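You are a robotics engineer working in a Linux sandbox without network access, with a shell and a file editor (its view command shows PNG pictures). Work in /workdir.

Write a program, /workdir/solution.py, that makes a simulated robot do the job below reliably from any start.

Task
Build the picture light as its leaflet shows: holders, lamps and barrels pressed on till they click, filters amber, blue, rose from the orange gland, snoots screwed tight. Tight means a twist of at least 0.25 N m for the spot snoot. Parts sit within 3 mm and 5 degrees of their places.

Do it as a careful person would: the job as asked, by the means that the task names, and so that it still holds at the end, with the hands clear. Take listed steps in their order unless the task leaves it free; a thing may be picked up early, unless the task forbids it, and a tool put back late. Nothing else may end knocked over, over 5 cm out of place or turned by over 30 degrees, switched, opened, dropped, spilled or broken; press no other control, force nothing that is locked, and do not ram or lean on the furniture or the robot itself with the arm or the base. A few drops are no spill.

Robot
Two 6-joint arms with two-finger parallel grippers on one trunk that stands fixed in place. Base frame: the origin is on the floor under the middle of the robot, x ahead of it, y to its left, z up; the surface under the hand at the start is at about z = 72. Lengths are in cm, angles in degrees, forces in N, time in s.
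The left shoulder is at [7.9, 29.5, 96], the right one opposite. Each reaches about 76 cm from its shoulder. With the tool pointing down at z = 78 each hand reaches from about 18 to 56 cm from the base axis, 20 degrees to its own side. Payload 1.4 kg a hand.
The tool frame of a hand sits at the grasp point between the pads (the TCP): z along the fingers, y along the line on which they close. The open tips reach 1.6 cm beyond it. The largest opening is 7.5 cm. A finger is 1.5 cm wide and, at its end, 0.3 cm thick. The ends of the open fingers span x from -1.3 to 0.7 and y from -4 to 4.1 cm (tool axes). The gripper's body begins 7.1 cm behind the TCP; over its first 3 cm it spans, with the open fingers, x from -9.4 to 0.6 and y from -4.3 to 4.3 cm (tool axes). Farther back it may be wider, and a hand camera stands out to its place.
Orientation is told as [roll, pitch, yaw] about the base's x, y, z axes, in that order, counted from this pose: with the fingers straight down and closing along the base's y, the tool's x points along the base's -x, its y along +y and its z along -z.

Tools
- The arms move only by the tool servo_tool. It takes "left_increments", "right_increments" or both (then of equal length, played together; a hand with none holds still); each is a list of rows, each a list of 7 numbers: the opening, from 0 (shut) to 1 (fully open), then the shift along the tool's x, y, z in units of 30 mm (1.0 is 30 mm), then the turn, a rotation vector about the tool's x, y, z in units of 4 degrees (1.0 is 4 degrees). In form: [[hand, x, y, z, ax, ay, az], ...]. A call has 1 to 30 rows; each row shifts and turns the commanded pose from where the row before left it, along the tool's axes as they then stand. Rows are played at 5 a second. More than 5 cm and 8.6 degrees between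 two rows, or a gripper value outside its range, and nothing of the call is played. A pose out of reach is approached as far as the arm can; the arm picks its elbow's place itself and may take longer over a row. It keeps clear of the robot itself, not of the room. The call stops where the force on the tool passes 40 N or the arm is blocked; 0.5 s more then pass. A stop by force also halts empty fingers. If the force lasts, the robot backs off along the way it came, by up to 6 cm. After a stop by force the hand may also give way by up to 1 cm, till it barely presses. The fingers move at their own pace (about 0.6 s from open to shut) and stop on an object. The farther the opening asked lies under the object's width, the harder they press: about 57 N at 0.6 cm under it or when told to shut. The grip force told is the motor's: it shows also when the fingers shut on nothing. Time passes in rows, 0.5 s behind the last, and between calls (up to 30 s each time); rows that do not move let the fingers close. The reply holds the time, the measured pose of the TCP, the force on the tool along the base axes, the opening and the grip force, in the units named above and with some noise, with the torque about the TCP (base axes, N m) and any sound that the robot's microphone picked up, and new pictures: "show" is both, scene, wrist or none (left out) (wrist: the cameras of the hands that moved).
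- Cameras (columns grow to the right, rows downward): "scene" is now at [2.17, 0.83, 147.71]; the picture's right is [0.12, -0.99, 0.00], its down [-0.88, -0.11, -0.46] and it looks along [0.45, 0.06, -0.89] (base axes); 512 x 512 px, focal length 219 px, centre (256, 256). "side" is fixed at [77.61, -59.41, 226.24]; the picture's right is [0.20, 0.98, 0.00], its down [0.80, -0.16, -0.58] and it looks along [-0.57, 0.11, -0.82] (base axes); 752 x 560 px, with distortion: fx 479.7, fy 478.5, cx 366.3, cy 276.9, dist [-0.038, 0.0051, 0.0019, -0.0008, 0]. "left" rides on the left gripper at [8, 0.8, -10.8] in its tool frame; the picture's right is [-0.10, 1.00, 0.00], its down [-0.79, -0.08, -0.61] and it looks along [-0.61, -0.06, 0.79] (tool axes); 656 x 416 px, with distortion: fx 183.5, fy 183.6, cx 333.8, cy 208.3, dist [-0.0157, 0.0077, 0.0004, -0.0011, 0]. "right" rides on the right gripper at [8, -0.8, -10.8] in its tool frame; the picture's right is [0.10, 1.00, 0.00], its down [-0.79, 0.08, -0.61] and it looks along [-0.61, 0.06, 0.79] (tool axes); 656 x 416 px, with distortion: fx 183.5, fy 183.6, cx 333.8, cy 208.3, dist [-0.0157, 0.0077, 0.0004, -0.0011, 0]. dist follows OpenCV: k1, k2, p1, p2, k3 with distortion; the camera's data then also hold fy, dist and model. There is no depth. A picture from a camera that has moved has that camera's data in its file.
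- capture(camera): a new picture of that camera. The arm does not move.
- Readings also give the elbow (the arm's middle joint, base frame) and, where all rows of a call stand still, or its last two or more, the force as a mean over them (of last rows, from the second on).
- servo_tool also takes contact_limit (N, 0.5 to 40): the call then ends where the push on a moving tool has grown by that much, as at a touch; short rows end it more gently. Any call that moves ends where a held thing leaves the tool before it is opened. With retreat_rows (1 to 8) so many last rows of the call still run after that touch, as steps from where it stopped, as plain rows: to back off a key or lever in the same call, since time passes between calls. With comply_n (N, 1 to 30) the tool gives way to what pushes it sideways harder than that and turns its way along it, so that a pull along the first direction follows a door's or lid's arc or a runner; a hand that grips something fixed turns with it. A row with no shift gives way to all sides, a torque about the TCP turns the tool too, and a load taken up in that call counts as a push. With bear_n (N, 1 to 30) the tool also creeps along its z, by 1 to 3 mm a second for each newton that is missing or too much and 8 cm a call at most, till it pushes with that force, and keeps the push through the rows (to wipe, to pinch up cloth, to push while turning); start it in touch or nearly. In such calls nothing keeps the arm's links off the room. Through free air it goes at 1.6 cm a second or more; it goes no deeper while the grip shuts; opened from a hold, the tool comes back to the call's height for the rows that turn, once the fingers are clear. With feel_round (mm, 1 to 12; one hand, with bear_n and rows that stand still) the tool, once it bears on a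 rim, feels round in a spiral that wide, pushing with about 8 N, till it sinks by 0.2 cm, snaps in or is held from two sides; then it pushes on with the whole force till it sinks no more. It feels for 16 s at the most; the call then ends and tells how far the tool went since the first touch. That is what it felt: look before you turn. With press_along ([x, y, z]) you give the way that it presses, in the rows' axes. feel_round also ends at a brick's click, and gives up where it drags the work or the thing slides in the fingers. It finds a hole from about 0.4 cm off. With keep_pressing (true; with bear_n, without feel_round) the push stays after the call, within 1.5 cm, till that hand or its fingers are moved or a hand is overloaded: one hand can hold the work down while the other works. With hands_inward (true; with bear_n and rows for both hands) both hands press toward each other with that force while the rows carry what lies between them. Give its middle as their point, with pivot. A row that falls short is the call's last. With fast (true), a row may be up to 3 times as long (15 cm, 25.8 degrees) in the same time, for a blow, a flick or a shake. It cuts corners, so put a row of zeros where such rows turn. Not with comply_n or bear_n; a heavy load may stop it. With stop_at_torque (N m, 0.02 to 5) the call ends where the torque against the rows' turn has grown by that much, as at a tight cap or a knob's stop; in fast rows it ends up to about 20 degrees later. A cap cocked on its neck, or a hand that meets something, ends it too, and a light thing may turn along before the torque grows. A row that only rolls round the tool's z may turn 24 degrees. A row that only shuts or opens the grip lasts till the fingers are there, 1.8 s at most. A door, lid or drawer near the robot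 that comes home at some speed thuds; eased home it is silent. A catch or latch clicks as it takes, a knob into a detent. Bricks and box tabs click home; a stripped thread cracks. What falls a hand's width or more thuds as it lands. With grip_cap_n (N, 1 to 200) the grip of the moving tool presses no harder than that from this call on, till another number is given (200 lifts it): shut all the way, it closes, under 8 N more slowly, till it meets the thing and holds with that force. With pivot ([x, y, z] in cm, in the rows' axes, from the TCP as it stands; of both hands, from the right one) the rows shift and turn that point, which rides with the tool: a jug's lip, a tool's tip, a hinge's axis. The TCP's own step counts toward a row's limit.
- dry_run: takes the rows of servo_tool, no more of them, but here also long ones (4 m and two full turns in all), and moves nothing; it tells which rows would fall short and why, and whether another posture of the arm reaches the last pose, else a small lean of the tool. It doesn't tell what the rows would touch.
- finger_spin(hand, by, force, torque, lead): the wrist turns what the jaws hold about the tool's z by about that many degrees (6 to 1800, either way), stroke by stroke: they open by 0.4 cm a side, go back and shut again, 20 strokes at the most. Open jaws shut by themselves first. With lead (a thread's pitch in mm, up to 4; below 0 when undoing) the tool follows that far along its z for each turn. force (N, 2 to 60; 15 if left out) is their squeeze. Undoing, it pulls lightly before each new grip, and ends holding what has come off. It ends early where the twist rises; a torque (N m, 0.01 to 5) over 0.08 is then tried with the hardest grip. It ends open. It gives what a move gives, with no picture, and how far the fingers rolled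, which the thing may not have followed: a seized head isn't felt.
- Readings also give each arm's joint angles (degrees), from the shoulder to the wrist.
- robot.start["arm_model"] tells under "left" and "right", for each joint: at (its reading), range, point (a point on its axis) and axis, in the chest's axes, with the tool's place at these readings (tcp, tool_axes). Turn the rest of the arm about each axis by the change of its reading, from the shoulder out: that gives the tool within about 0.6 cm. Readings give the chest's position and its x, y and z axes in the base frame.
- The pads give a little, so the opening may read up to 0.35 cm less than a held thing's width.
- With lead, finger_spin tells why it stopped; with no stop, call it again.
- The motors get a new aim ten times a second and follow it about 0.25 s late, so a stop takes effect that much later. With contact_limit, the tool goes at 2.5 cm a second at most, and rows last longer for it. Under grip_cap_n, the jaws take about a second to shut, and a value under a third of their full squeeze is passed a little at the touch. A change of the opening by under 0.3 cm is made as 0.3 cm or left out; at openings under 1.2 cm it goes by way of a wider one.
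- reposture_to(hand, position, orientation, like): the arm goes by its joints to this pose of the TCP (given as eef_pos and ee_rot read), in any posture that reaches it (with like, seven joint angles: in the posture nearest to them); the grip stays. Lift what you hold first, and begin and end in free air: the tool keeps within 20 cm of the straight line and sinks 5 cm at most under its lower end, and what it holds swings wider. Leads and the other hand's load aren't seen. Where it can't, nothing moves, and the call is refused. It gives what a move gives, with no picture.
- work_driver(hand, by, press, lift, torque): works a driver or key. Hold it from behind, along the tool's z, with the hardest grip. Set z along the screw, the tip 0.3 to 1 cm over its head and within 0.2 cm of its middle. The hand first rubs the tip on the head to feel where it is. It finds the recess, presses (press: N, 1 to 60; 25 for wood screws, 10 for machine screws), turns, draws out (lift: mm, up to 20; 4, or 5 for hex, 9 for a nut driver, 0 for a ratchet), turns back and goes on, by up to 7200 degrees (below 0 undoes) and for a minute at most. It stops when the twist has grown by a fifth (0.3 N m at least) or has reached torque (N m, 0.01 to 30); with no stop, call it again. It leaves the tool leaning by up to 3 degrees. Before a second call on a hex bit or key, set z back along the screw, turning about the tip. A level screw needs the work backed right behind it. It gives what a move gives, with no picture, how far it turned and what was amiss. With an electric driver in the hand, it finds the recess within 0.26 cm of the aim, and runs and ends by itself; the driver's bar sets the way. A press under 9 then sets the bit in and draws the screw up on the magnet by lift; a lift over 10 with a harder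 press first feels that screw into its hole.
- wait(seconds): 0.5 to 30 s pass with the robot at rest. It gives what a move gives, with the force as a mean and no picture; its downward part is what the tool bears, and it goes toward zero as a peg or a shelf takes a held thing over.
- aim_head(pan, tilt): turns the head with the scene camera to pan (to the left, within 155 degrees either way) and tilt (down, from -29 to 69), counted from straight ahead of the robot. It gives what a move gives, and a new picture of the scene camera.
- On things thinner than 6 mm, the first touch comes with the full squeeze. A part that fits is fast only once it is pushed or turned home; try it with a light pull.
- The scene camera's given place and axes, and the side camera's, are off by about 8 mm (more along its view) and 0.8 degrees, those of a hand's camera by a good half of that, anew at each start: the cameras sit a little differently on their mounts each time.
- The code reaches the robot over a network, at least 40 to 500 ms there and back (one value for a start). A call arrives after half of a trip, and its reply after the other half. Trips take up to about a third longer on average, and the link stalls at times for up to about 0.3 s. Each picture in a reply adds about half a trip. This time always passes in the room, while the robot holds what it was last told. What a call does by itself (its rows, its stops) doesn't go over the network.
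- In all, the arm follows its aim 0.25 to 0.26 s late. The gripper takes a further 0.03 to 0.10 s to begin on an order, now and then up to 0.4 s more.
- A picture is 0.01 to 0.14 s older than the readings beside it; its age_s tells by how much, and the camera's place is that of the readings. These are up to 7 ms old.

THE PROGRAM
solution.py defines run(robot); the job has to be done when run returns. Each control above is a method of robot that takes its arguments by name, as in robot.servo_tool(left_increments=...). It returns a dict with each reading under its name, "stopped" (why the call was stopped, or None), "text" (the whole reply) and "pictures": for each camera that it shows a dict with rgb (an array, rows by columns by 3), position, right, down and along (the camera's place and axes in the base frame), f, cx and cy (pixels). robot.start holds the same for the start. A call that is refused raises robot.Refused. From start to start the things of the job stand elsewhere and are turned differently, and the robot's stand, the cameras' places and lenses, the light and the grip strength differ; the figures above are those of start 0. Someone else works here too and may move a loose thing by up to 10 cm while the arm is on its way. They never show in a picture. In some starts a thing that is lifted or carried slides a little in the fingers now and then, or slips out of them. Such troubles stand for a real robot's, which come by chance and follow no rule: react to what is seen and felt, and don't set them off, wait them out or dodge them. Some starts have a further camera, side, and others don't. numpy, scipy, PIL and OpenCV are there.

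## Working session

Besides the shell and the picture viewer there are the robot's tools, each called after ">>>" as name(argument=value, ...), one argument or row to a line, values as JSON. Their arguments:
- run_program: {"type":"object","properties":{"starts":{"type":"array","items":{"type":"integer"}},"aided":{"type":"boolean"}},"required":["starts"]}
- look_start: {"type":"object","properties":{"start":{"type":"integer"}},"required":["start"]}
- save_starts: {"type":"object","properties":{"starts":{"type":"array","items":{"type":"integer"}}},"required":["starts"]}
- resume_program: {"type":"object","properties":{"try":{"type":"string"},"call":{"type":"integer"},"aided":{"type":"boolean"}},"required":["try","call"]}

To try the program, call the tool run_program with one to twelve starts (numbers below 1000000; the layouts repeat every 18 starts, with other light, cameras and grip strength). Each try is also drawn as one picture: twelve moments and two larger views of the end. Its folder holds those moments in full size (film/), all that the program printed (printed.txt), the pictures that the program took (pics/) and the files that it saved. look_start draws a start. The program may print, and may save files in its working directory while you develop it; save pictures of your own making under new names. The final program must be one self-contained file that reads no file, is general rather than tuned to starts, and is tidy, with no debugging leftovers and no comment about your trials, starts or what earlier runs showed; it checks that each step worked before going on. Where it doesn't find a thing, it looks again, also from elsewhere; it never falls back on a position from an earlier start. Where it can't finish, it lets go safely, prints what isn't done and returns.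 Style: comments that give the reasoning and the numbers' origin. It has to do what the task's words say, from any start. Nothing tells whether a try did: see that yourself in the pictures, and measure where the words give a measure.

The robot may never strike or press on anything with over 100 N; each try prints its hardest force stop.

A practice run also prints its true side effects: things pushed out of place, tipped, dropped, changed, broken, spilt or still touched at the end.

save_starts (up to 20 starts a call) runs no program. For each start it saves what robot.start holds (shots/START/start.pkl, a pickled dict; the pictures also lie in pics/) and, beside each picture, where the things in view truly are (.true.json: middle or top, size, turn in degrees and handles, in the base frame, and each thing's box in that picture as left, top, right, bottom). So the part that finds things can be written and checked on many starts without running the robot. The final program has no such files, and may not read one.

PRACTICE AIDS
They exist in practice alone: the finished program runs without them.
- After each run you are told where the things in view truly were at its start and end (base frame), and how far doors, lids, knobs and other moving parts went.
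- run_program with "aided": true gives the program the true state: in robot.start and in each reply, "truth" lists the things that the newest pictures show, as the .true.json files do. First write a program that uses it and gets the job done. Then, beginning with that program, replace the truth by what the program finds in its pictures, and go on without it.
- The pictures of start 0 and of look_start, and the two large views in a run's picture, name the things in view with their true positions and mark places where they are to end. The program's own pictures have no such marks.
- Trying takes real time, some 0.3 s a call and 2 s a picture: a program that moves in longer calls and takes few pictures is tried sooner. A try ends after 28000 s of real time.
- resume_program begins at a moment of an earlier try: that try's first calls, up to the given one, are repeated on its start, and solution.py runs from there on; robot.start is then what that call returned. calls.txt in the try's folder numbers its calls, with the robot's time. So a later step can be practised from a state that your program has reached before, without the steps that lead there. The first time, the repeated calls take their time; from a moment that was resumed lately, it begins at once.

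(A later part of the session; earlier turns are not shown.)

```bash
cd /workdir/dev/src; cat 25_shapes.py 27_hand.py 30_view.py 32_fit.py
```

```text
# All sizes were measured by fitting these models to close pictures of the parts.
TABLE_TOP, BOARD_TOP, BAR_HEIGHT, PITCH = 72.0, 73.2, 2.6, 11.0


def rack(x, width, slot_length, slot_width):
    slots = [block(slot_length, slot_width, 0.05, 2, HOLE, at=(x, y - 0.38)) for y in (-9.42, 0, 9.42)]
    return block(width, 25.8, 0, 1.12, RACK, holes=slots, at=(x, -0.38))


def filter_shape(colour):
    return [cylinder(4.0, 0, 0.6, colour), cylinder(4.7, 0.6, 1.4, colour)]


SHAPES = {
    "board": [block(79.7, 31.75, -1.2, 0, WOOD), rack(34.5, 6.0, 4.15, 1.78), rack(-25.97, 3.92, 1.76, 1.13)],
    "desk": [block(91, 39.5, -2, -1.19, TABLE, at=(1, -1.75)), block(14, 48, -2, -1.2, MAT, at=(50.5, 2.5))],
    "feeder": [block(12, 11.8, -1.2, 6.2, MAT), block(6, 9, 6.2, 6.3, WHITE, at=(0, -3.85))],
    "stamp": [block(4.4, 5.6, -1.2, 1.2, WOOD)], "pastels": [block(4.8, 8.5, -1.2, 1, MAT, WHITE)],
    "gland": [block(1.6, 1.3, 0.65, 1.95, GLAND, at=(-17.3, 0))],
    "bar": [block(33, 6.8, 0, BAR_HEIGHT, GREY, WHITE,
                  [block(4.08, 1.69, 1.4, 3, HOLE, at=(x, 0)) for x in (-PITCH, 0, PITCH)])],
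    "holder": [block(4.0, 1.5, 0, 1.2, BLACK), block(5.2, 2.5, 1.2, 2.5, BLACK), cylinder(1.4, 2.5, 4, METAL),
               cylinder(5, 4, 5, BLACK), cylinder(4.05, 5, 5.95, WHITE, holes=[block(1.72, 1.0, 5, 7, HOLE)])],
    "lamp": [block(1.58, 1.0, 0.4, 1.0, WHITE), cylinder(2.2, 0.99, 1, DULL),
             drum([(2.2, 1), (3.15, 2.2), (3.45, 3.2), (3.45, 3.49)], METAL),
             cylinder(3.05, 3.2, 3.5, WHITE), cylinder(0.85, 3.2, 3.51, LED),
             *(block(0.12, 0.12, 0, 0.4, METAL, at=(x, 0)) for x in (-0.265, 0.265))],
    "barrel": [cylinder(5, 0, 4.95, WHITE, holes=[cylinder(4.25, -1, 6, HOLE)])],
    "amber": filter_shape(AMBER), "blue": filter_shape(BLUE), "rose": filter_shape(ROSE),
    "snoot": [drum([(5.73, 0), (5.73, 2), (4.7, 2.4)], BLACK,
                   holes=[cylinder(4.1, -1, 5, BLACK), cylinder(5.2, -1, 1.8, BLACK)]),
              cylinder(4.7, 2.4, 3.6, BLACK, holes=[cylinder(4.1, -1, 5, BLACK)])]}
# From afar the lamp's bright rim is too thin to tell from its face, and inside the tubes it is too dark to see the floor.
FAR_SHAPES = {
    **SHAPES,
    "lamp": [SHAPES["lamp"][0], SHAPES["lamp"][4], drum([(2.2, 1), (3.15, 2.2), (3.45, 3.2), (3.45, 3.5)], METAL, WHITE)],
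    "barrel": [cylinder(5, 0, 4.95, WHITE, holes=[cylinder(4.25, -1, 2.4, HOLE), cylinder(4.25, 2.5, 6, HOLE)])],
    "snoot": [drum([(5.73, 0), (5.73, 2), (4.7, 2.4)], BLACK), cylinder(4.7, 2.4, 3.6, BLACK)]}

FULL_OPENING = 7.5
FINGER = np.array([(0.7, 0, 1.6), (-0.9, 0, 1.6), (0.7, 0.35, 1.6), (-0.9, 0.35, 1.6),
                   (0.7, 0, -7), (0.7, 2.4, -6), (-8, 0, -7), (-8, 2.4, -7)])
HAND_BODY = [block(10, 9.6, -10.1, -7.1, HAND, at=(-4.4, 0)), block(6.4, 6.4, -20, -10, HAND, at=(-4.4, 0)),
             block(3, 3.6, -13.4, -9.8, HAND, at=(8.6, 0)), block(9, 2, -13.6, -11.6, HAND, at=(3, 0))]


def hand_solids(width):
    return [Solid((FINGER + [0, width / 2, 0]) * [1, side, 1], HAND) for side in (-1, 1)] + HAND_BODY


def outline(solids, spacing):
    """Points along the edges of the solids."""
    points = [np.linspace(first, last, int(np.linalg.norm(last - first) / spacing) + 2)
              for solid in solids for first, last in solid.edge_ends]
    points = np.concatenate(points)
    return points[np.sort(np.unique(np.round(points / (0.25 * spacing)), axis=0, return_index=True)[1])]


FINGER_POINTS = outline([Solid(FINGER, HAND)], 1.5)
# Besides the edges, the body's face between the fingers, which a part could poke into.
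BODY_POINTS = np.concatenate([outline(HAND_BODY, 3.0), [(x, y, -7.1) for x in (-6, -3) for y in (-1.6, 1.6)]])


def finger_points(width):
    finger = FINGER_POINTS + [0, width / 2, 0]
    return np.concatenate([finger, finger * [1, -1, 1]])


def hand_points(width):
    return np.concatenate([finger_points(width), BODY_POINTS])


# The upper arm, forearm and wrist, each in the frame of the joint that it follows.
LIMBS = {1: [block(8, 9, -4, 30, HAND)],
         2: [block(31, 8, -3, 10, HAND, at=(12.5, 0))],
         3: [block(8, 9, -11, 4, HAND)],
         4: [block(9, 7, -6, 4, HAND)]}
LIMB_BALLS = {2: np.array([[16, 0, 6], [20, 0, 6]]), 3: np.array([[0, 0, 0], [0, 0, -4]]), 4: np.zeros((1, 3))}

# ---------------------------------------------------------------------------
# Pictures, and fitting a model's edges to them
# ---------------------------------------------------------------------------

# Usual colours of the paints, as tones. Only the direction of the change from one to another is
# used, so the light does not matter. Paints that mirror or vary are left out.
COLOURS = np.full((17, 3), np.nan)
for _paint, _colour in {
        HAND: (45, 45, 48), WOOD: (165, 135, 88), RACK: (130, 82, 50), TABLE: (95, 103, 112),
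        BLACK: (35, 35, 37), WHITE: (215, 215, 213), GREY: (160, 156, 150), HOLE: (85, 80, 72),
        LED: (200, 180, 80), GLAND: (190, 70, 25), AMBER: (225, 130, 35), BLUE: (40, 100, 190),
        ROSE: (230, 100, 160), MAT: (45, 70, 105)}.items():
    COLOURS[_paint] = np.log(np.add(_colour, 15))


class View:
    """One picture of a hand camera, with the readings that tell where it was taken."""

    def __init__(self, arm, picture, state):
        self.arm, self.state, self.rgb = arm, state, picture["rgb"]
        self.focal = np.array([picture["f"], picture.get("fy", picture["f"])])
        self.centre = np.array([picture["cx"], picture["cy"]]) - 0.4  # told from the first pixel's corner
        self.lens = np.array(picture.get("dist", np.zeros(5)), float)
        self.size = np.array(self.rgb.shape[1::-1])
        self.place()

    def place(self, camera=None):
        self.camera = self.arm.true_pose(self.state) @ self.arm.mount if camera is None else camera
        self.tool = self.camera @ inverse(self.arm.mount)
        self.hand = Thing("hand", self.tool, hand_solids(self.state.width))

    @property
    def eye(self):
        return self.camera[:3, 3]

    @property
    def tones(self):
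        """The colours' logarithms, in which differences are alike in light and shade."""
        return np.log(cv2.GaussianBlur(self.rgb.astype(np.float32), (0, 0), 1.0) + 15)

    @cached_property
    def slopes(self):
        """How the tones change along the columns and the rows."""
        return np.stack(np.gradient(self.tones, axis=(1, 0)), 2)

    def bent(self, flat):
        k1, k2, p1, p2, k3 = self.lens
        x, y = flat[..., 0], flat[..., 1]
        r2 = np.minimum(x * x + y * y, 6.0)  # the picture's corners are at 4.7
        radial = 1 + r2 * (k1 + r2 * (k2 + r2 * k3))
        return np.stack([x * radial + 2 * p1 * x * y + p2 * (r2 + 2 * x * x),
                         y * radial + p1 * (r2 + 2 * y * y) + 2 * p2 * x * y], -1)

    def pixels(self, points, camera=None):
        camera = self.camera if camera is None else camera
        local = (points - camera[:3, 3]) @ camera[:3, :3]
        return self.bent(local[..., :2] / np.maximum(local[..., 2:], 1e-3)) * self.focal + self.centre

    def rays(self, pixels):
        wanted = (pixels - self.centre) / self.focal
        flat = wanted.copy()
        for _ in range(5):
            flat += 0.9 * (wanted - self.bent(flat))
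        return unit(np.concatenate([flat, np.ones(flat.shape[:-1] + (1,))], -1)) @ self.camera[:3, :3].T

    def inside(self, pixels, border=0):
        return np.all((pixels >= border) & (pixels <= self.size - 1 - border), -1)

    def sample(self, pixels):
        spots = pixels.reshape(len(pixels), -1, 2).astype(np.float32)
        values = cv2.remap(self.rgb.astype(np.float32), spots, None, cv2.INTER_CUBIC,
                           borderMode=cv2.BORDER_REPLICATE)
        return values.reshape(pixels.shape[:-1] + (3,))


class Edges:
    """The model edges of a thing that show in a view, and where the picture has them."""

    def __init__(self, view, thing, others, reach, spacing=3.0):
        self.view = view
        self.points, self.normals, self.change = self.expected(view, thing, others, spacing)
        self.shown = len(self.points)
        self.targets, self.peaks = np.zeros((0, 2)), np.zeros(0)
        if self.shown:
            self.search(view.pixels(apply(thing.frame, self.points)), reach)

    @staticmethod
    def expected(view, thing, others, spacing):
        own_eye = (view.eye - thing.frame[:3, 3]) @ thing.frame[:3, :3]
        ends = np.concatenate([solid.edges(own_eye) for solid in thing.solids])
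        along = ends[:, 1] - ends[:, 0]
        distance = np.linalg.norm(ends.mean(1) - own_eye, axis=1)
        counts = np.linalg.norm(along, axis=1) / distance * view.focal[0] / spacing
        counts = np.clip(np.round(counts), 1, 60).astype(int)
        edge = np.repeat(np.arange(len(ends)), counts)
        share = (np.arange(len(edge)) - np.repeat(np.cumsum(counts) - counts, counts) + 0.5) / counts[edge]
        points = ends[edge, 0] + share[:, None] * along[edge]
        placed = apply(thing.frame, points)
        pixels = view.pixels(placed)
        tangent = view.pixels(apply(thing.frame, points + 0.02 * unit(along[edge]))) - pixels
        keep = view.inside(pixels, 4)
        points, placed, pixels = points[keep], placed[keep], pixels[keep]
        normals = unit(tangent[keep][:, ::-1] * [1, -1])
        # An edge counts if it is the nearest thing on its ray, with one paint on either
        # side of it for some pixels, so that no neighbouring edge draws it aside.
        steps = np.array([-1.8, -0.3, 0.3, 1.8])
        rays = view.rays((pixels + steps[:, None, None] * normals).reshape(-1, 2))
        things = [thing, view.hand, *(other for other in others if other is not thing)]
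        depth, paint, owner = (a.reshape(4, -1) for a in cast(view.eye, rays, things))
        nearest = np.minimum(depth[1], depth[2])
        keep = ((np.abs(nearest - np.linalg.norm(placed - view.eye, axis=1)) < 0.015 * nearest + 0.1)
                & (paint[1] != paint[2]) & (paint[0] == paint[1]) & (paint[2] == paint[3])
                & ~(paint == HAND).any(0) & (owner[1:3] == 0).any(0))
        return points[keep], normals[keep], (COLOURS[paint[2]] - COLOURS[paint[1]])[keep]

    def search(self, pixels, reach):
        steps = np.arange(-reach - 1, reach + 1.1, 0.5)
        across = steps[:, None, None] * self.normals[:, None, None]
        sideways = np.array([-1, 0, 1])[:, None] * (self.normals[:, ::-1] * [1, -1])[:, None, None]
        profile = self.view.sample(pixels[:, None, None] + across + sideways).mean(2)
        slope = profile[:, 2:] - profile[:, :-2]
        known = np.isfinite(self.change[:, :1])
        strength = np.where(known, np.sum(slope * unit(np.nan_to_num(self.change))[:, None], -1),
                            np.linalg.norm(slope, axis=-1))
        left, middle, right = strength[:, :-2], strength[:, 1:-1], strength[:, 2:]
        peaks = np.where((middle >= left) & (middle > right), middle, 0)
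        best = np.argmax(peaks * np.exp(-0.5 * (steps[2:-2] / reach)**2), 1)
        left, middle, right, peak = (a[np.arange(len(best)), best] for a in (left, middle, right, peaks))
        offset = steps[2:-2][best] + 0.25 * (right - left) / np.maximum(2 * middle - left - right, 1e-6)
        found = peak > 9  # grey levels a pixel; the grain stays under this
        self.points, self.normals, self.peaks = self.points[found], self.normals[found], peak[found]
        self.targets = pixels[found] + offset[found, None] * self.normals

    def misses(self, frame, camera=None):
        """How many pixels the edges of the thing at this pose lie off those found."""
        return np.sum((self.view.pixels(apply(frame, self.points), camera) - self.targets) * self.normals, -1)


def robust_step(misses, start, spread, scale, prior=None):
    """Improve the numbers in `start` so that misses(numbers), in pixels, gets small.

    Misses over `scale` count less and less. The numbers are drawn to `prior` (else to
    where they begin) within `spread`.
    """
    numbers = np.array(start, float)
    prior = numbers.copy() if prior is None else prior
    now = misses(numbers)
    slopes = np.stack([misses(numbers + step) - now for step in 1e-3 * np.eye(len(numbers))], 1) / 1e-3
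    step = np.zeros(len(numbers))
    for _ in range(6):
        # An edge point is good to 0.3 px, but neighbours err together: count it as 1 px.
        weights = 1 / (1 + ((now + slopes @ step) / scale)**2)**2
        weights *= min(1.0, 1.0 / scale)**2
        step = -np.linalg.solve((slopes.T * weights) @ slopes + np.diag(1 / spread**2),
                                (slopes.T * weights) @ now + (numbers - prior) / spread**2)
    return numbers + step



def edge_match(views, thing, others, shifts):
    """How well the pictures bear out the thing's edges (up to 1), for each of these shifts of it."""
    total, count = np.zeros(len(shifts)), 20  # a few edges alone prove nothing
    for view in views:
        points, normals, change = Edges.expected(view, thing, others, 4)
        moved = view.pixels(thing.middle + shifts) - view.pixels(thing.middle)
        pixels = np.round(view.pixels(apply(thing.frame, points)) + moved[:, None]).astype(int)
        columns, rows = np.moveaxis(np.clip(pixels, 0, view.size - 1), -1, 0)
        slope = np.einsum("spdc,pd->spc", view.slopes[rows, columns], normals.astype(np.float32))
        known = np.isfinite(change[:, 0])
        strength = np.where(known, np.einsum("spc,pc->sp", slope, unit(np.nan_to_num(change))),
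                            0.7 * np.linalg.norm(slope, axis=-1))
        weights = np.where(known, 1, 0.4)  # a mirror's outline may or may not show
        total += np.tanh(strength / 0.12) @ weights
        count += weights.sum()
    return total / count


def fit_things(views, things, others, spread, reaches, pivot=None):
    """Move the things together onto their edges in the views. Returns the share of edges that fit.

    They shift and turn within the spread (cm and degrees) along the axes of the pivot, which
    unless it is given lies at the first thing's middle and has the base's axes.
    """
    pivot = pose(things[0].middle) if pivot is None else pivot
    places, step = [inverse(pivot) @ thing.frame for thing in things], np.zeros(6)
    for reach in reaches:
        edges = [(Edges(view, thing, [*things, *others], reach, 2), place)
                 for view in views for thing, place in zip(things, places)]

        def misses(numbers):
            moved = pivot @ nudged(pose(), numbers)
            return np.concatenate([own.misses(moved @ place) for own, place in edges])

        step = robust_step(misses, step, np.array(spread), max(reach / 2.5, 0.7), np.zeros(6))
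        for thing, place in zip(things, places):
            thing.frame = pivot @ nudged(pose(), step) @ place
    return np.sum(np.abs(misses(step)) < 1) / max(sum(own.shown for own, _ in edges), 1)


def fit_camera(view, things, others, reaches=(4, 3, 2, 1.5), spread=(0.2, 0.2, 0.2, 0.25, 0.25, 0.25)):
    """Correct the view's camera by the edges of things that are known. Returns their shares that fit."""
    first, step = view.camera, np.zeros(6)
    for reach in reaches:
        edges = [Edges(view, thing, [*things, *others], reach, 4) for thing in things]

        def by_thing(numbers):
            return [own.misses(thing.frame, nudged(first, numbers)) for own, thing in zip(edges, things)]

        step = robust_step(lambda numbers: np.concatenate(by_thing(numbers)), step, np.array(spread),
                           max(reach / 2.5, 0.7), np.zeros(6))
        view.place(nudged(first, step))
    return np.array([np.sum(np.abs(misses) < 1) / max(own.shown, 1) for misses, own in zip(by_thing(step), edges)])
```

```bash
cd /workdir/dev/src; cat 40_arm.py 45_motion.py 48_travel.py 50_calib.py
```

```text
# ---------------------------------------------------------------------------
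# The arms: what the readings truly mean
# ---------------------------------------------------------------------------

# The true joints differ from the read ones by an offset, found anew at each start, and by
# two small terms that belong to the build (fitted to camera poses): a sag under the weight
# that a joint carries, in degrees per N m, and a share of the joint's lag behind its aim.
SAG = np.array([0, 0.05, -0.08, 0.5, 1.4, 0])
PLAY = np.array([-0.35, -0.08, -0.05, -0.08, -0.15, -0.1])
LINK_WEIGHTS = np.array([14.7, 9.8, 4.4, 3.9, 7.8])  # N


def sag(base, joints):
    frames = joint_frames(base, joints)
    at = [frame[:3, 3] for frame in frames]
    middles = np.array([(at[1] + at[2]) / 2, (at[2] + at[3]) / 2, at[3], at[4], at[5] + 6.5 * frames[6][:3, 2]])
    torques = [np.cross(middles[max(k - 1, 0):] - at[k], -Z).T @ LINK_WEIGHTS[max(k - 1, 0):]
               @ frames[k][:3, axis] / 100 for k, axis in enumerate(JOINT_AXES)]
    return SAG * torques


def read_pose(reply, side):
    rotation = Rotation.from_euler("xyz", reply[side + "_ee_rot"], degrees=True).as_matrix()
    return pose(reply[side + "_eef_pos"], rotation @ FINGERS_DOWN)


class State:
    """An arm's readings at one moment."""

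    def __init__(self, side, base, reply, aim):
        self.read = read_pose(reply, side)
        self.joints = backward(base, self.read)
        self.lag = np.zeros(6) if aim is None else backward(base, aim) - self.joints
        self.bend = sag(base, self.joints) + PLAY * np.clip(self.lag, -1, 1)
        self.width, self.grip = reply[side + "_width"], reply[side + "_grip_force"]
        self.force = np.array(reply.get(side + "_mean force", reply[side + "_contact_force"]))
        self.torque = np.array(reply[side + "_torque"])


class ArmModel:
    """One arm's geometry with its errors: joint offsets, the camera's mounting, the stand."""

    # Usual size and spread of the errors (cm and degrees), fitted to pictures of the bar.
    USUAL = np.array([0] * 12 + [0, 0, -0.5, 0, -0.7, 0])
    SPREAD = np.array([1.5, 0.5, 1, 2, 2, 2.2] + [0.4] * 3 + [0.3] * 3 + [0.2, 0.25, 0.3, 0.25, 0.25, 0.01])

    def __init__(self, side, start):
        self.side = side
        swing_axis, shoulder = start["arm_model"][side]["point"][:2]
        self.given_base = pose(np.round(start["chest position"], 1) + [*swing_axis[:2], shoulder[2]])
        picture = start["pictures"][side]
        axes = Rotation.from_matrix(np.stack([picture[k] for k in ("right", "down", "along")], 1))
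        self.given_mount = inverse(read_pose(start, side)) @ pose(picture["position"], axes.as_matrix())
        self.adopt(self.USUAL)

    def adopt(self, errors):
        self.errors = errors
        self.mount, self.base = nudged(self.given_mount, errors[6:12]), nudged(self.given_base, errors[12:])

    def true_pose(self, state):
        return forward(self.base, state.joints + state.bend + self.errors[:6])

# How far a joint that has slid comes to rest short of its aim (degrees), and the motors'
# springs (N m a degree). Both were measured; the springs by pressing on the board.
FRICTION = np.array([0.33, 1.15, 1.0, 0.75, 0.6, 0.65])
SPRINGS = np.radians([80, 80, 80, 10, 10, 10])


class Trouble(Exception):
    """A step did not go as planned; the caller looks again and plans anew."""


class Arm(ArmModel):
    """An arm that is told true poses: it allows for the readings' errors and for friction."""

    def __init__(self, robot, side):
        super().__init__(side, robot.start)
        self.robot, self.aim, self.opening, self.other, self.held = robot, None, FULL_OPENING, None, None
        self.outward = 1 if side == "left" else -1
        self.lags = FRICTION.copy()  # the wrist's, which vary, are learnt in use
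        self.read(robot.start)

    def read(self, reply):
        self.reply, self.state = reply, State(self.side, self.given_base, reply, self.aim)

    @property
    def joints(self):
        return self.state.joints + self.state.bend + self.errors[:6]

    @property
    def tool(self):
        return forward(self.base, self.joints)

    def call(self, control, **arguments):
        reply = getattr(self.robot, control)(**arguments)
        self.read(reply)
        self.other.read(reply)
        return reply

    def forget_aim(self):
        """Where the commanded pose is not known, make it the read one."""
        self.aim = self.state.read
        self.call("reposture_to", hand=self.side, position=self.reply[self.side + "_eef_pos"],
                  orientation=self.reply[self.side + "_ee_rot"])

    def trust(self, view):
        """Shift the model so that it has the hand where this fitted view has it."""
        self.base = view.tool @ inverse(self.true_pose(view.state)) @ self.base

    def lead(self, joints, point, push, twist=0.0):
        """How far ahead to aim the joints to push down at a point (N) and twist about it (N m)."""
        slopes = jacobian(self.base, joints, point)
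        return (-push * np.degrees(slopes[2]) / 100 + twist * slopes[5]) / SPRINGS

    def aims_along(self, path, stride, push=0.0):
        """The angles to command so that the true joints go through the path's corners."""
        corners = [self.joints, *path]
        steps = [corners[0]]
        for first, last in zip(corners, corners[1:]):
            tools = forward(self.base, np.linspace(first, last, 9))
            length = np.linalg.norm(np.diff(tools[:, :3, 3], axis=0), axis=1).max()
            angle = np.linalg.norm(to_vector(tools[1:, :3, :3] @ inverse(tools[:-1])[:, :3, :3]), axis=1).max()
            count = int(np.ceil(8 * max(length / stride, angle / (2 * stride), 1e-3)))
            steps.extend(np.linspace(first, last, count + 1)[1:])
        aims, ahead, resting = [], np.zeros(6), steps[0]
        for step in steps[1:]:
            # A joint that is to move is aimed ahead by its friction; the others rest.
            moving = np.abs(step - resting) > 0.1
            ahead = np.where(moving, FRICTION * np.sign(step - resting), ahead)
            resting = np.where(moving, step, resting)
            lead = ahead + self.lead(step, forward(self.base, step)[:3, 3], push)
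            aims.append(step - self.errors[:6] - sag(self.base, step) - PLAY * np.clip(lead, -1, 1) + lead)
        return np.array(aims)

    def row(self, first, last):
        step = inverse(first) @ last
        return np.r_[self.opening / FULL_OPENING, step[:3, 3] / 3, to_vector(step[:3, :3]) / 4].tolist()

    def allows(self, path):
        """Ask the robot whether it would go this way, or stop short of its own body."""
        aims = self.aims_along(path, 4.0)
        chosen = np.unique(np.linspace(0, len(aims) - 1, 30).round().astype(int))
        poses = [self.aim, *forward(self.given_base, aims[chosen])]
        rows = [self.row(first, last) for first, last in zip(poses, poses[1:])]
        return "fall short" not in self.robot.dry_run(**{self.side + "_increments": rows})["text"]

    def send(self, aims, rest, **options):
        """Command these angles one after the other, then rest some rows for the arm to settle."""
        poses = [self.aim]
        for aim in forward(self.given_base, np.reshape(aims, (-1, 6))):
            first, step = poses[-1], inverse(poses[-1]) @ aim
            # A row may be 5 cm and 8.6 degrees long.
            count = int(max(np.linalg.norm(step[:3, 3]) / 4.8, np.linalg.norm(to_vector(step[:3, :3])) / 8.4)) + 1
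            poses += [between(first, aim, (k + 1) / count) for k in range(count)]
        poses += poses[-1:] * rest
        for first in range(0, len(poses) - 1, 30):
            batch = poses[first:first + 31]
            self.aim = batch[-1]
            rows = [self.row(before, after) for before, after in zip(batch, batch[1:])]
            reply = self.call("servo_tool", **{self.side + "_increments": rows}, **options)
            if reply["stopped"] or "out of reach" in reply["text"]:
                # Either leaves the commanded poses of both arms elsewhere than they were sent.
                self.forget_aim()
                self.other.forget_aim()
                raise Trouble(reply["stopped"] or "a pose was out of reach")
        return reply

    def follow(self, path, stride=4.0, rest=3, push=0.0, **options):
        """Go through these true joint angles, `stride` cm a row."""
        return self.send(self.aims_along(path, stride, push), rest, **options)

    def line_to(self, *goals):
        """The joints along straight lines from the tool through the goals."""
        tools = [self.tool]
        for goal in goals:
            first, step = tools[-1], inverse(tools[-1]) @ goal
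            count = int(max(np.linalg.norm(step[:3, 3]) / 1.5, np.linalg.norm(to_vector(step[:3, :3])) / 7)) + 1
            tools += [between(first, goal, (k + 1) / count) for k in range(count)]
        path = backward(self.base, np.array(tools[1:]))
        if joint_room(path).min() < -4:
            raise Trouble("a straight way leaves the arm's reach")
        return list(path)

    def grip(self, opening, force=200):
        self.opening = min(opening, FULL_OPENING)
        return self.send([], 4, grip_cap_n=force)

    def view(self):
        return View(self, self.robot.capture(camera=self.side)["pictures"][self.side], self.state)


def leaning(arm, place, lean, yaw):
    """The tool at a place, turned by yaw and leaning away from the arm's base."""
    out = turn(2, heading(place - arm.base[:3, 3]))
    return pose(place, out @ turn(1, -lean) @ out.T @ turn(2, yaw) @ FINGERS_DOWN)

def surroundings(board):
    """What stands round the board, as generous blocks in the board's frame."""
    leaflets = Solid([(x, y, z) for x in (-46, 46) for y, z in ((17.5, -1.2), (33.7, 25.8), (45, 25.8), (45, -1.2))], UNKNOWN)
    return [Thing("leaflets", board.frame, [leaflets]),
            Thing("bench", board.frame, [block(40, 120, -8, 32, UNKNOWN, at=(-69, 0))]),
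            Thing("twine", board.frame, [block(16, 14, -1.2, 16, UNKNOWN, at=(58, 31))])]


CHEST = Thing("chest", pose(), [block(30, 80, 84, 94, HAND, at=(-2, 0))])
# The robot will not take a hand nearer to its trunk than this block lets these balls
# (centre in the tool frame, radius) come; both were fitted to what dry_run answers.
TRUNK = Thing("trunk", pose(), [block(25.4, 81, 0, 85.1, HAND)])
HAND_BALLS = np.array([[-2.4, 2.1, -4.7, 8.3], [-2.4, -2.1, -4.7, 8.3], [-6.2, 0, -16.5, 6.2], [11.6, 0, -12.9, 2.2]])


def trunk_room(arm, joints):
    centres = apply(forward(arm.given_base, joints - arm.errors[:6]), HAND_BALLS[:, :3])
    beyond = np.abs(centres) - TRUNK.corners.max(0)
    return (np.linalg.norm(np.maximum(beyond, 0), axis=-1) - HAND_BALLS[:, 3]).min(-1)


def limbs(arm):
    frames = joint_frames(arm.base, arm.joints)
    held = [arm.held.at(frames[6] @ arm.held.grip)] if arm.held else []
    return [Thing("hand", frames[6], hand_solids(arm.state.width)), *held,
            *(Thing("arm", frames[k], solids) for k, solids in LIMBS.items())]


def arm_room(arm, joints, width, things, carried=np.zeros((0, 3)), enough=3.0):
    """The room that the arm has at these joints, with carried points given in the tool frame."""
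    frames = joint_frames(arm.base, joints)
    points = apply(frames[6], np.concatenate([hand_points(width), carried]))
    balls = np.concatenate([apply(frames[k], centres) for k, centres in LIMB_BALLS.items()], -2)
    radii = np.r_[np.zeros(points.shape[-2]), np.full(balls.shape[-2], 4.5)]
    return clearance(np.concatenate([points, balls], -2), things, radii, enough)


def route(arm, goal, things, carried=np.zeros((0, 3))):
    """Corners of a short way to the goal joints that keeps clear of the things."""
    start, width = arm.joints, max(arm.state.width, arm.opening)
    ends = arm_room(arm, np.array([start, goal]), width, things, carried)

    def clear(corners):
        steps = np.concatenate([np.linspace(first, last, int(np.abs(last - first).max() / 2.5) + 2)
                                for first, last in zip(corners, corners[1:])])
        # The way needs 2.5 cm of room; next to an end that has less, it may have less too.
        places = forward(arm.base, steps)[:, :3, 3]
        needed = np.minimum(2.5, np.minimum(
            ends[0] - 0.2 + 0.3 * np.linalg.norm(places - places[0], axis=1),
            ends[1] - 0.2 + 0.3 * np.linalg.norm(places - places[-1], axis=1)))
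        return (trunk_room(arm, steps).min() >= min(trunk_room(arm, steps[[0, -1]]).min() - 0.3, 1)
                and np.all(arm_room(arm, steps, width, things, carried) >= needed))

    def tucked(joints, share):
        return joints + share * (np.array([joints[0], 0, 100, 55, 0, joints[5]]) - joints)

    def raised(joints, degrees):
        return joints + degrees * np.array([0, -1, 0.3, 0.5, 0, 0])

    def detours(joints):
        corners = [joints, *(tucked(joints, share) for share in (0.3, 0.6, 1)),
                   *(raised(joints, degrees) for degrees in (8, 16, 28))]
        corners += [backward(arm.base, shifted(forward(arm.base, joints), [0, 0, up])) for up in (5, 10)]
        return [corner for corner in corners if joint_room(corner) >= min(joint_room(joints), 0)]

    ways = [[start, first, last, goal] for first in detours(start) for last in detours(goal)]
    ways.sort(key=lambda way: np.abs(np.diff(way, axis=0) * [1, 1, 1, 0.6, 0.6, 0.5]).max(1).sum())
    ways = ([start, *(corner for before, corner in zip(way, way[1:]) if corner is not before)] for way in ways)
    for way in islice(filter(clear, ways), 12):
        if arm.allows(way[1:]):
            return way[1:]
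    raise Trouble("no clear way leads there")


def viewpoints(arm, target, distance, lean, yaw):
    """Joints that show the target in the clear part of the picture, nearest to the wish first."""
    leans, yaws, extra = (grid.ravel() for grid in np.meshgrid(
        np.arange(-20, 61, 10), np.arange(-130, 131, 10), [0, 4, 9]))
    axes = turn(2, yaws) @ turn(1, -leans) @ FINGERS_DOWN
    # 16 degrees off the fingers' direction, the target shows 45 rows above their tips.
    sight = arm.given_mount[:3, 3] + np.outer(distance + extra, turn(1, -16) @ Z)
    joints = backward(arm.base, pose(target - (axes @ sight[..., None])[..., 0], axes))
    cost = np.abs(leans - lean) + 0.5 * np.abs(yaws - yaw) + 4 * extra
    order = np.argsort(cost, kind="stable")
    return joints[order[joint_room(joints[order]) > 3]]

# ---------------------------------------------------------------------------
# Finding the bar and the board, and with them the arms' errors
# ---------------------------------------------------------------------------

BARE_BOARD = Thing("board", pose([40, 0, BOARD_TOP]), [block(200, 200, -1, 0, WOOD)])


def flat_pose(numbers):
    return pose([numbers[0], numbers[1], BOARD_TOP], turn(2, numbers[2]))


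def ground(height, cell=0.5):
    """A grid of points at this height over all that the arms can reach."""
    return np.stack(np.meshgrid(np.arange(5, 85, cell), np.arange(-70, 70, cell), [height],
                                indexing="ij"), -1)[:, :, 0]


def wood_and_white(view, points):
    """Which of the points show wood, which white, and which lie in the picture at all."""
    pixels = view.pixels(points)
    seen = view.inside(pixels)
    red, green, blue = np.moveaxis(view.sample(pixels) + 1, -1, 0)
    # Under all casts the board's blue is 0.4 to 0.65 of its red; the floor has less green.
    wood = seen & (blue < 0.72 * red) & (blue > 0.33 * red) & (green > 0.72 * red)
    white = seen & (blue > 0.78 * red) & (green > (np.median(green[wood]) if wood.any() else 255))
    return wood, white, seen


def best_match(points, layers, size):
    """Lay a pattern on the grid at all places and turns; gives the best score and its pose.

    Each layer is (evidence, weight, function that tells the pattern's cells from how far
    they lie along and across). Both patterns lie roughly across the robot.
    """
    cell = points[1, 0, 0] - points[0, 0, 0]
    span = np.arange(-int(size / cell), int(size / cell) + 1) * cell
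    offsets = np.stack(np.meshgrid(span, span, indexing="ij"), -1)
    matches = []
    for yaw in np.arange(-114, -65, 1.5):
        along, across = np.abs(np.moveaxis(offsets @ turn(2, yaw)[:2, :2], -1, 0))
        masks = [cells(along, across) for _, _, cells in layers]
        score = sum(cv2.filter2D(evidence.astype(np.float32), -1, weight * mask / mask.sum(), borderType=0)
                    for (evidence, weight, _), mask in zip(layers, masks))
        matches.append((score.max(), *points[np.unravel_index(score.argmax(), score.shape)][:2], yaw))
    return max(matches)[0], np.array(max(matches)[1:])


def spot_bar(view):
    """How well and where this view shows the bar: a white strip with three slots, amid wood."""
    points = ground(BOARD_TOP + BAR_HEIGHT)
    wood, white, seen = wood_and_white(view, points)
    return best_match(points, [
        (1.0 * white - wood, 1, lambda x, y: (x < 16.5) & (y < 3.4)),
        (1.0 * wood - white, 1, lambda x, y: (x < 20) & (y < 7.5) & ((x > 17.5) | (y > 5))),
        (seen & ~white, 0.7, lambda x, y: (x < 16) & (y < 0.8) & (np.abs(wrapped(x, PITCH)) < 1.8))], 22)


def spot_board(views):
    """Where the views together have the board: a field of wood with none round it."""
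    points = ground(BOARD_TOP)
    woods, _, seen = np.sum([wood_and_white(view, points) for view in views], 0)
    share = woods / np.maximum(seen, 1)
    return best_match(points, [
        (share, 1, lambda x, y: (x < 39.6) & (y < 15.8) & (y > 13)),
        (share, 1, lambda x, y: (x < 39.6) & (y < 15.8) & (x > 37)),
        (share, -1, lambda x, y: (x < 39.6) & (y < 18.5) & (y > 15.8)),
        (share, -1, lambda x, y: (x < 42.5) & (y < 15.8) & (x > 39.6))], 48)[1]


class Calibration:
    """Fits both arms' errors and the places of the bar and the board to the pictures."""

    def __init__(self, arms):
        self.arms = arms
        self.bar, self.board = (Thing(kind, pose()) for kind in ("bar", "board"))
        self.numbers = np.r_[ArmModel.USUAL, ArmModel.USUAL, np.zeros(6)]
        self.spread = np.r_[ArmModel.SPREAD, ArmModel.SPREAD, [10.0] * 6]

    def cameras(self, views, numbers):
        for arm, errors in zip(self.arms, (numbers[:18], numbers[18:36])):
            arm.adopt(errors)
        return [view.arm.true_pose(view.state) @ view.arm.mount for view in views]

    def improve(self, views, misses, scale):
        prior = np.r_[ArmModel.USUAL, ArmModel.USUAL, self.numbers[36:]]
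        self.numbers = robust_step(misses, self.numbers, self.spread, scale, prior)
        self.cameras([], self.numbers)
        self.bar.frame, self.board.frame = flat_pose(self.numbers[36:39]), flat_pose(self.numbers[39:])
        for view in views:
            view.place()

    def begin(self, views):
        """A first fit, from the outlines. Tells whether each arm saw the bar twice."""
        scores, places = (np.array(column) for column in zip(*map(spot_bar, views)))
        # A full match scores 2.7. Before this fit, true matches agree within some 7 cm.
        agreeing = (np.linalg.norm(places[:, None, :2] - places[:, :2], axis=-1) < 7) & (scores > 1)
        chosen = agreeing[np.argmax(agreeing @ scores)]
        spotted = [(view, place) for view, place, good in zip(views, places, chosen) if good]
        if any(sum(view.arm is arm for view, _ in spotted) < 2 for arm in self.arms):
            return False
        self.numbers[36:39] = np.median(places[chosen], 0)
        slots = np.array([[-PITCH, 0, BAR_HEIGHT], [PITCH, 0, BAR_HEIGHT]])
        targets = np.array([view.pixels(apply(flat_pose(place), slots)) for view, place in spotted])

        def misses(numbers):
            points = apply(flat_pose(numbers[36:39]), slots)
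            cameras = self.cameras([view for view, _ in spotted], numbers)
            return (np.array([view.pixels(points, camera)
                              for (view, _), camera in zip(spotted, cameras)]) - targets).ravel()

        for scale in (15, 8, 5, 5):
            self.improve(views, misses, scale)
        self.refine(views, (8, 6, 4, 3), [self.bar])
        self.numbers[39:] = spot_board(views)
        self.board.frame = flat_pose(self.numbers[39:])
        self.refine(views, (9, 7, 5, 4, 3, 2), [self.bar, self.board])
        return True

    def refine(self, views, reaches, things, others=()):
        """Fit the edges of the bar, or of bar and board; gives each view's share that fits."""
        around = [*others, self.bar, self.board if self.board in things else BARE_BOARD]
        for reach in reaches:
            edges = [[Edges(view, thing, around, reach, 6) for thing in things] for view in views]

            def by_view(numbers):
                frames = flat_pose(numbers[36:39]), flat_pose(numbers[39:])
                cameras = self.cameras(views, numbers)
                return [np.concatenate([own.misses(frame, camera) for own, frame in zip(pair, frames)])
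                        for pair, camera in zip(edges, cameras)]

            self.improve(views, lambda numbers: np.concatenate(by_view(numbers)), max(reach / 2.5, 0.7))
        return np.array([np.sum(np.abs(misses) < 1) / max(sum(own.shown for own in pair), 1)
                         for misses, pair in zip(by_view(self.numbers), edges)])
```

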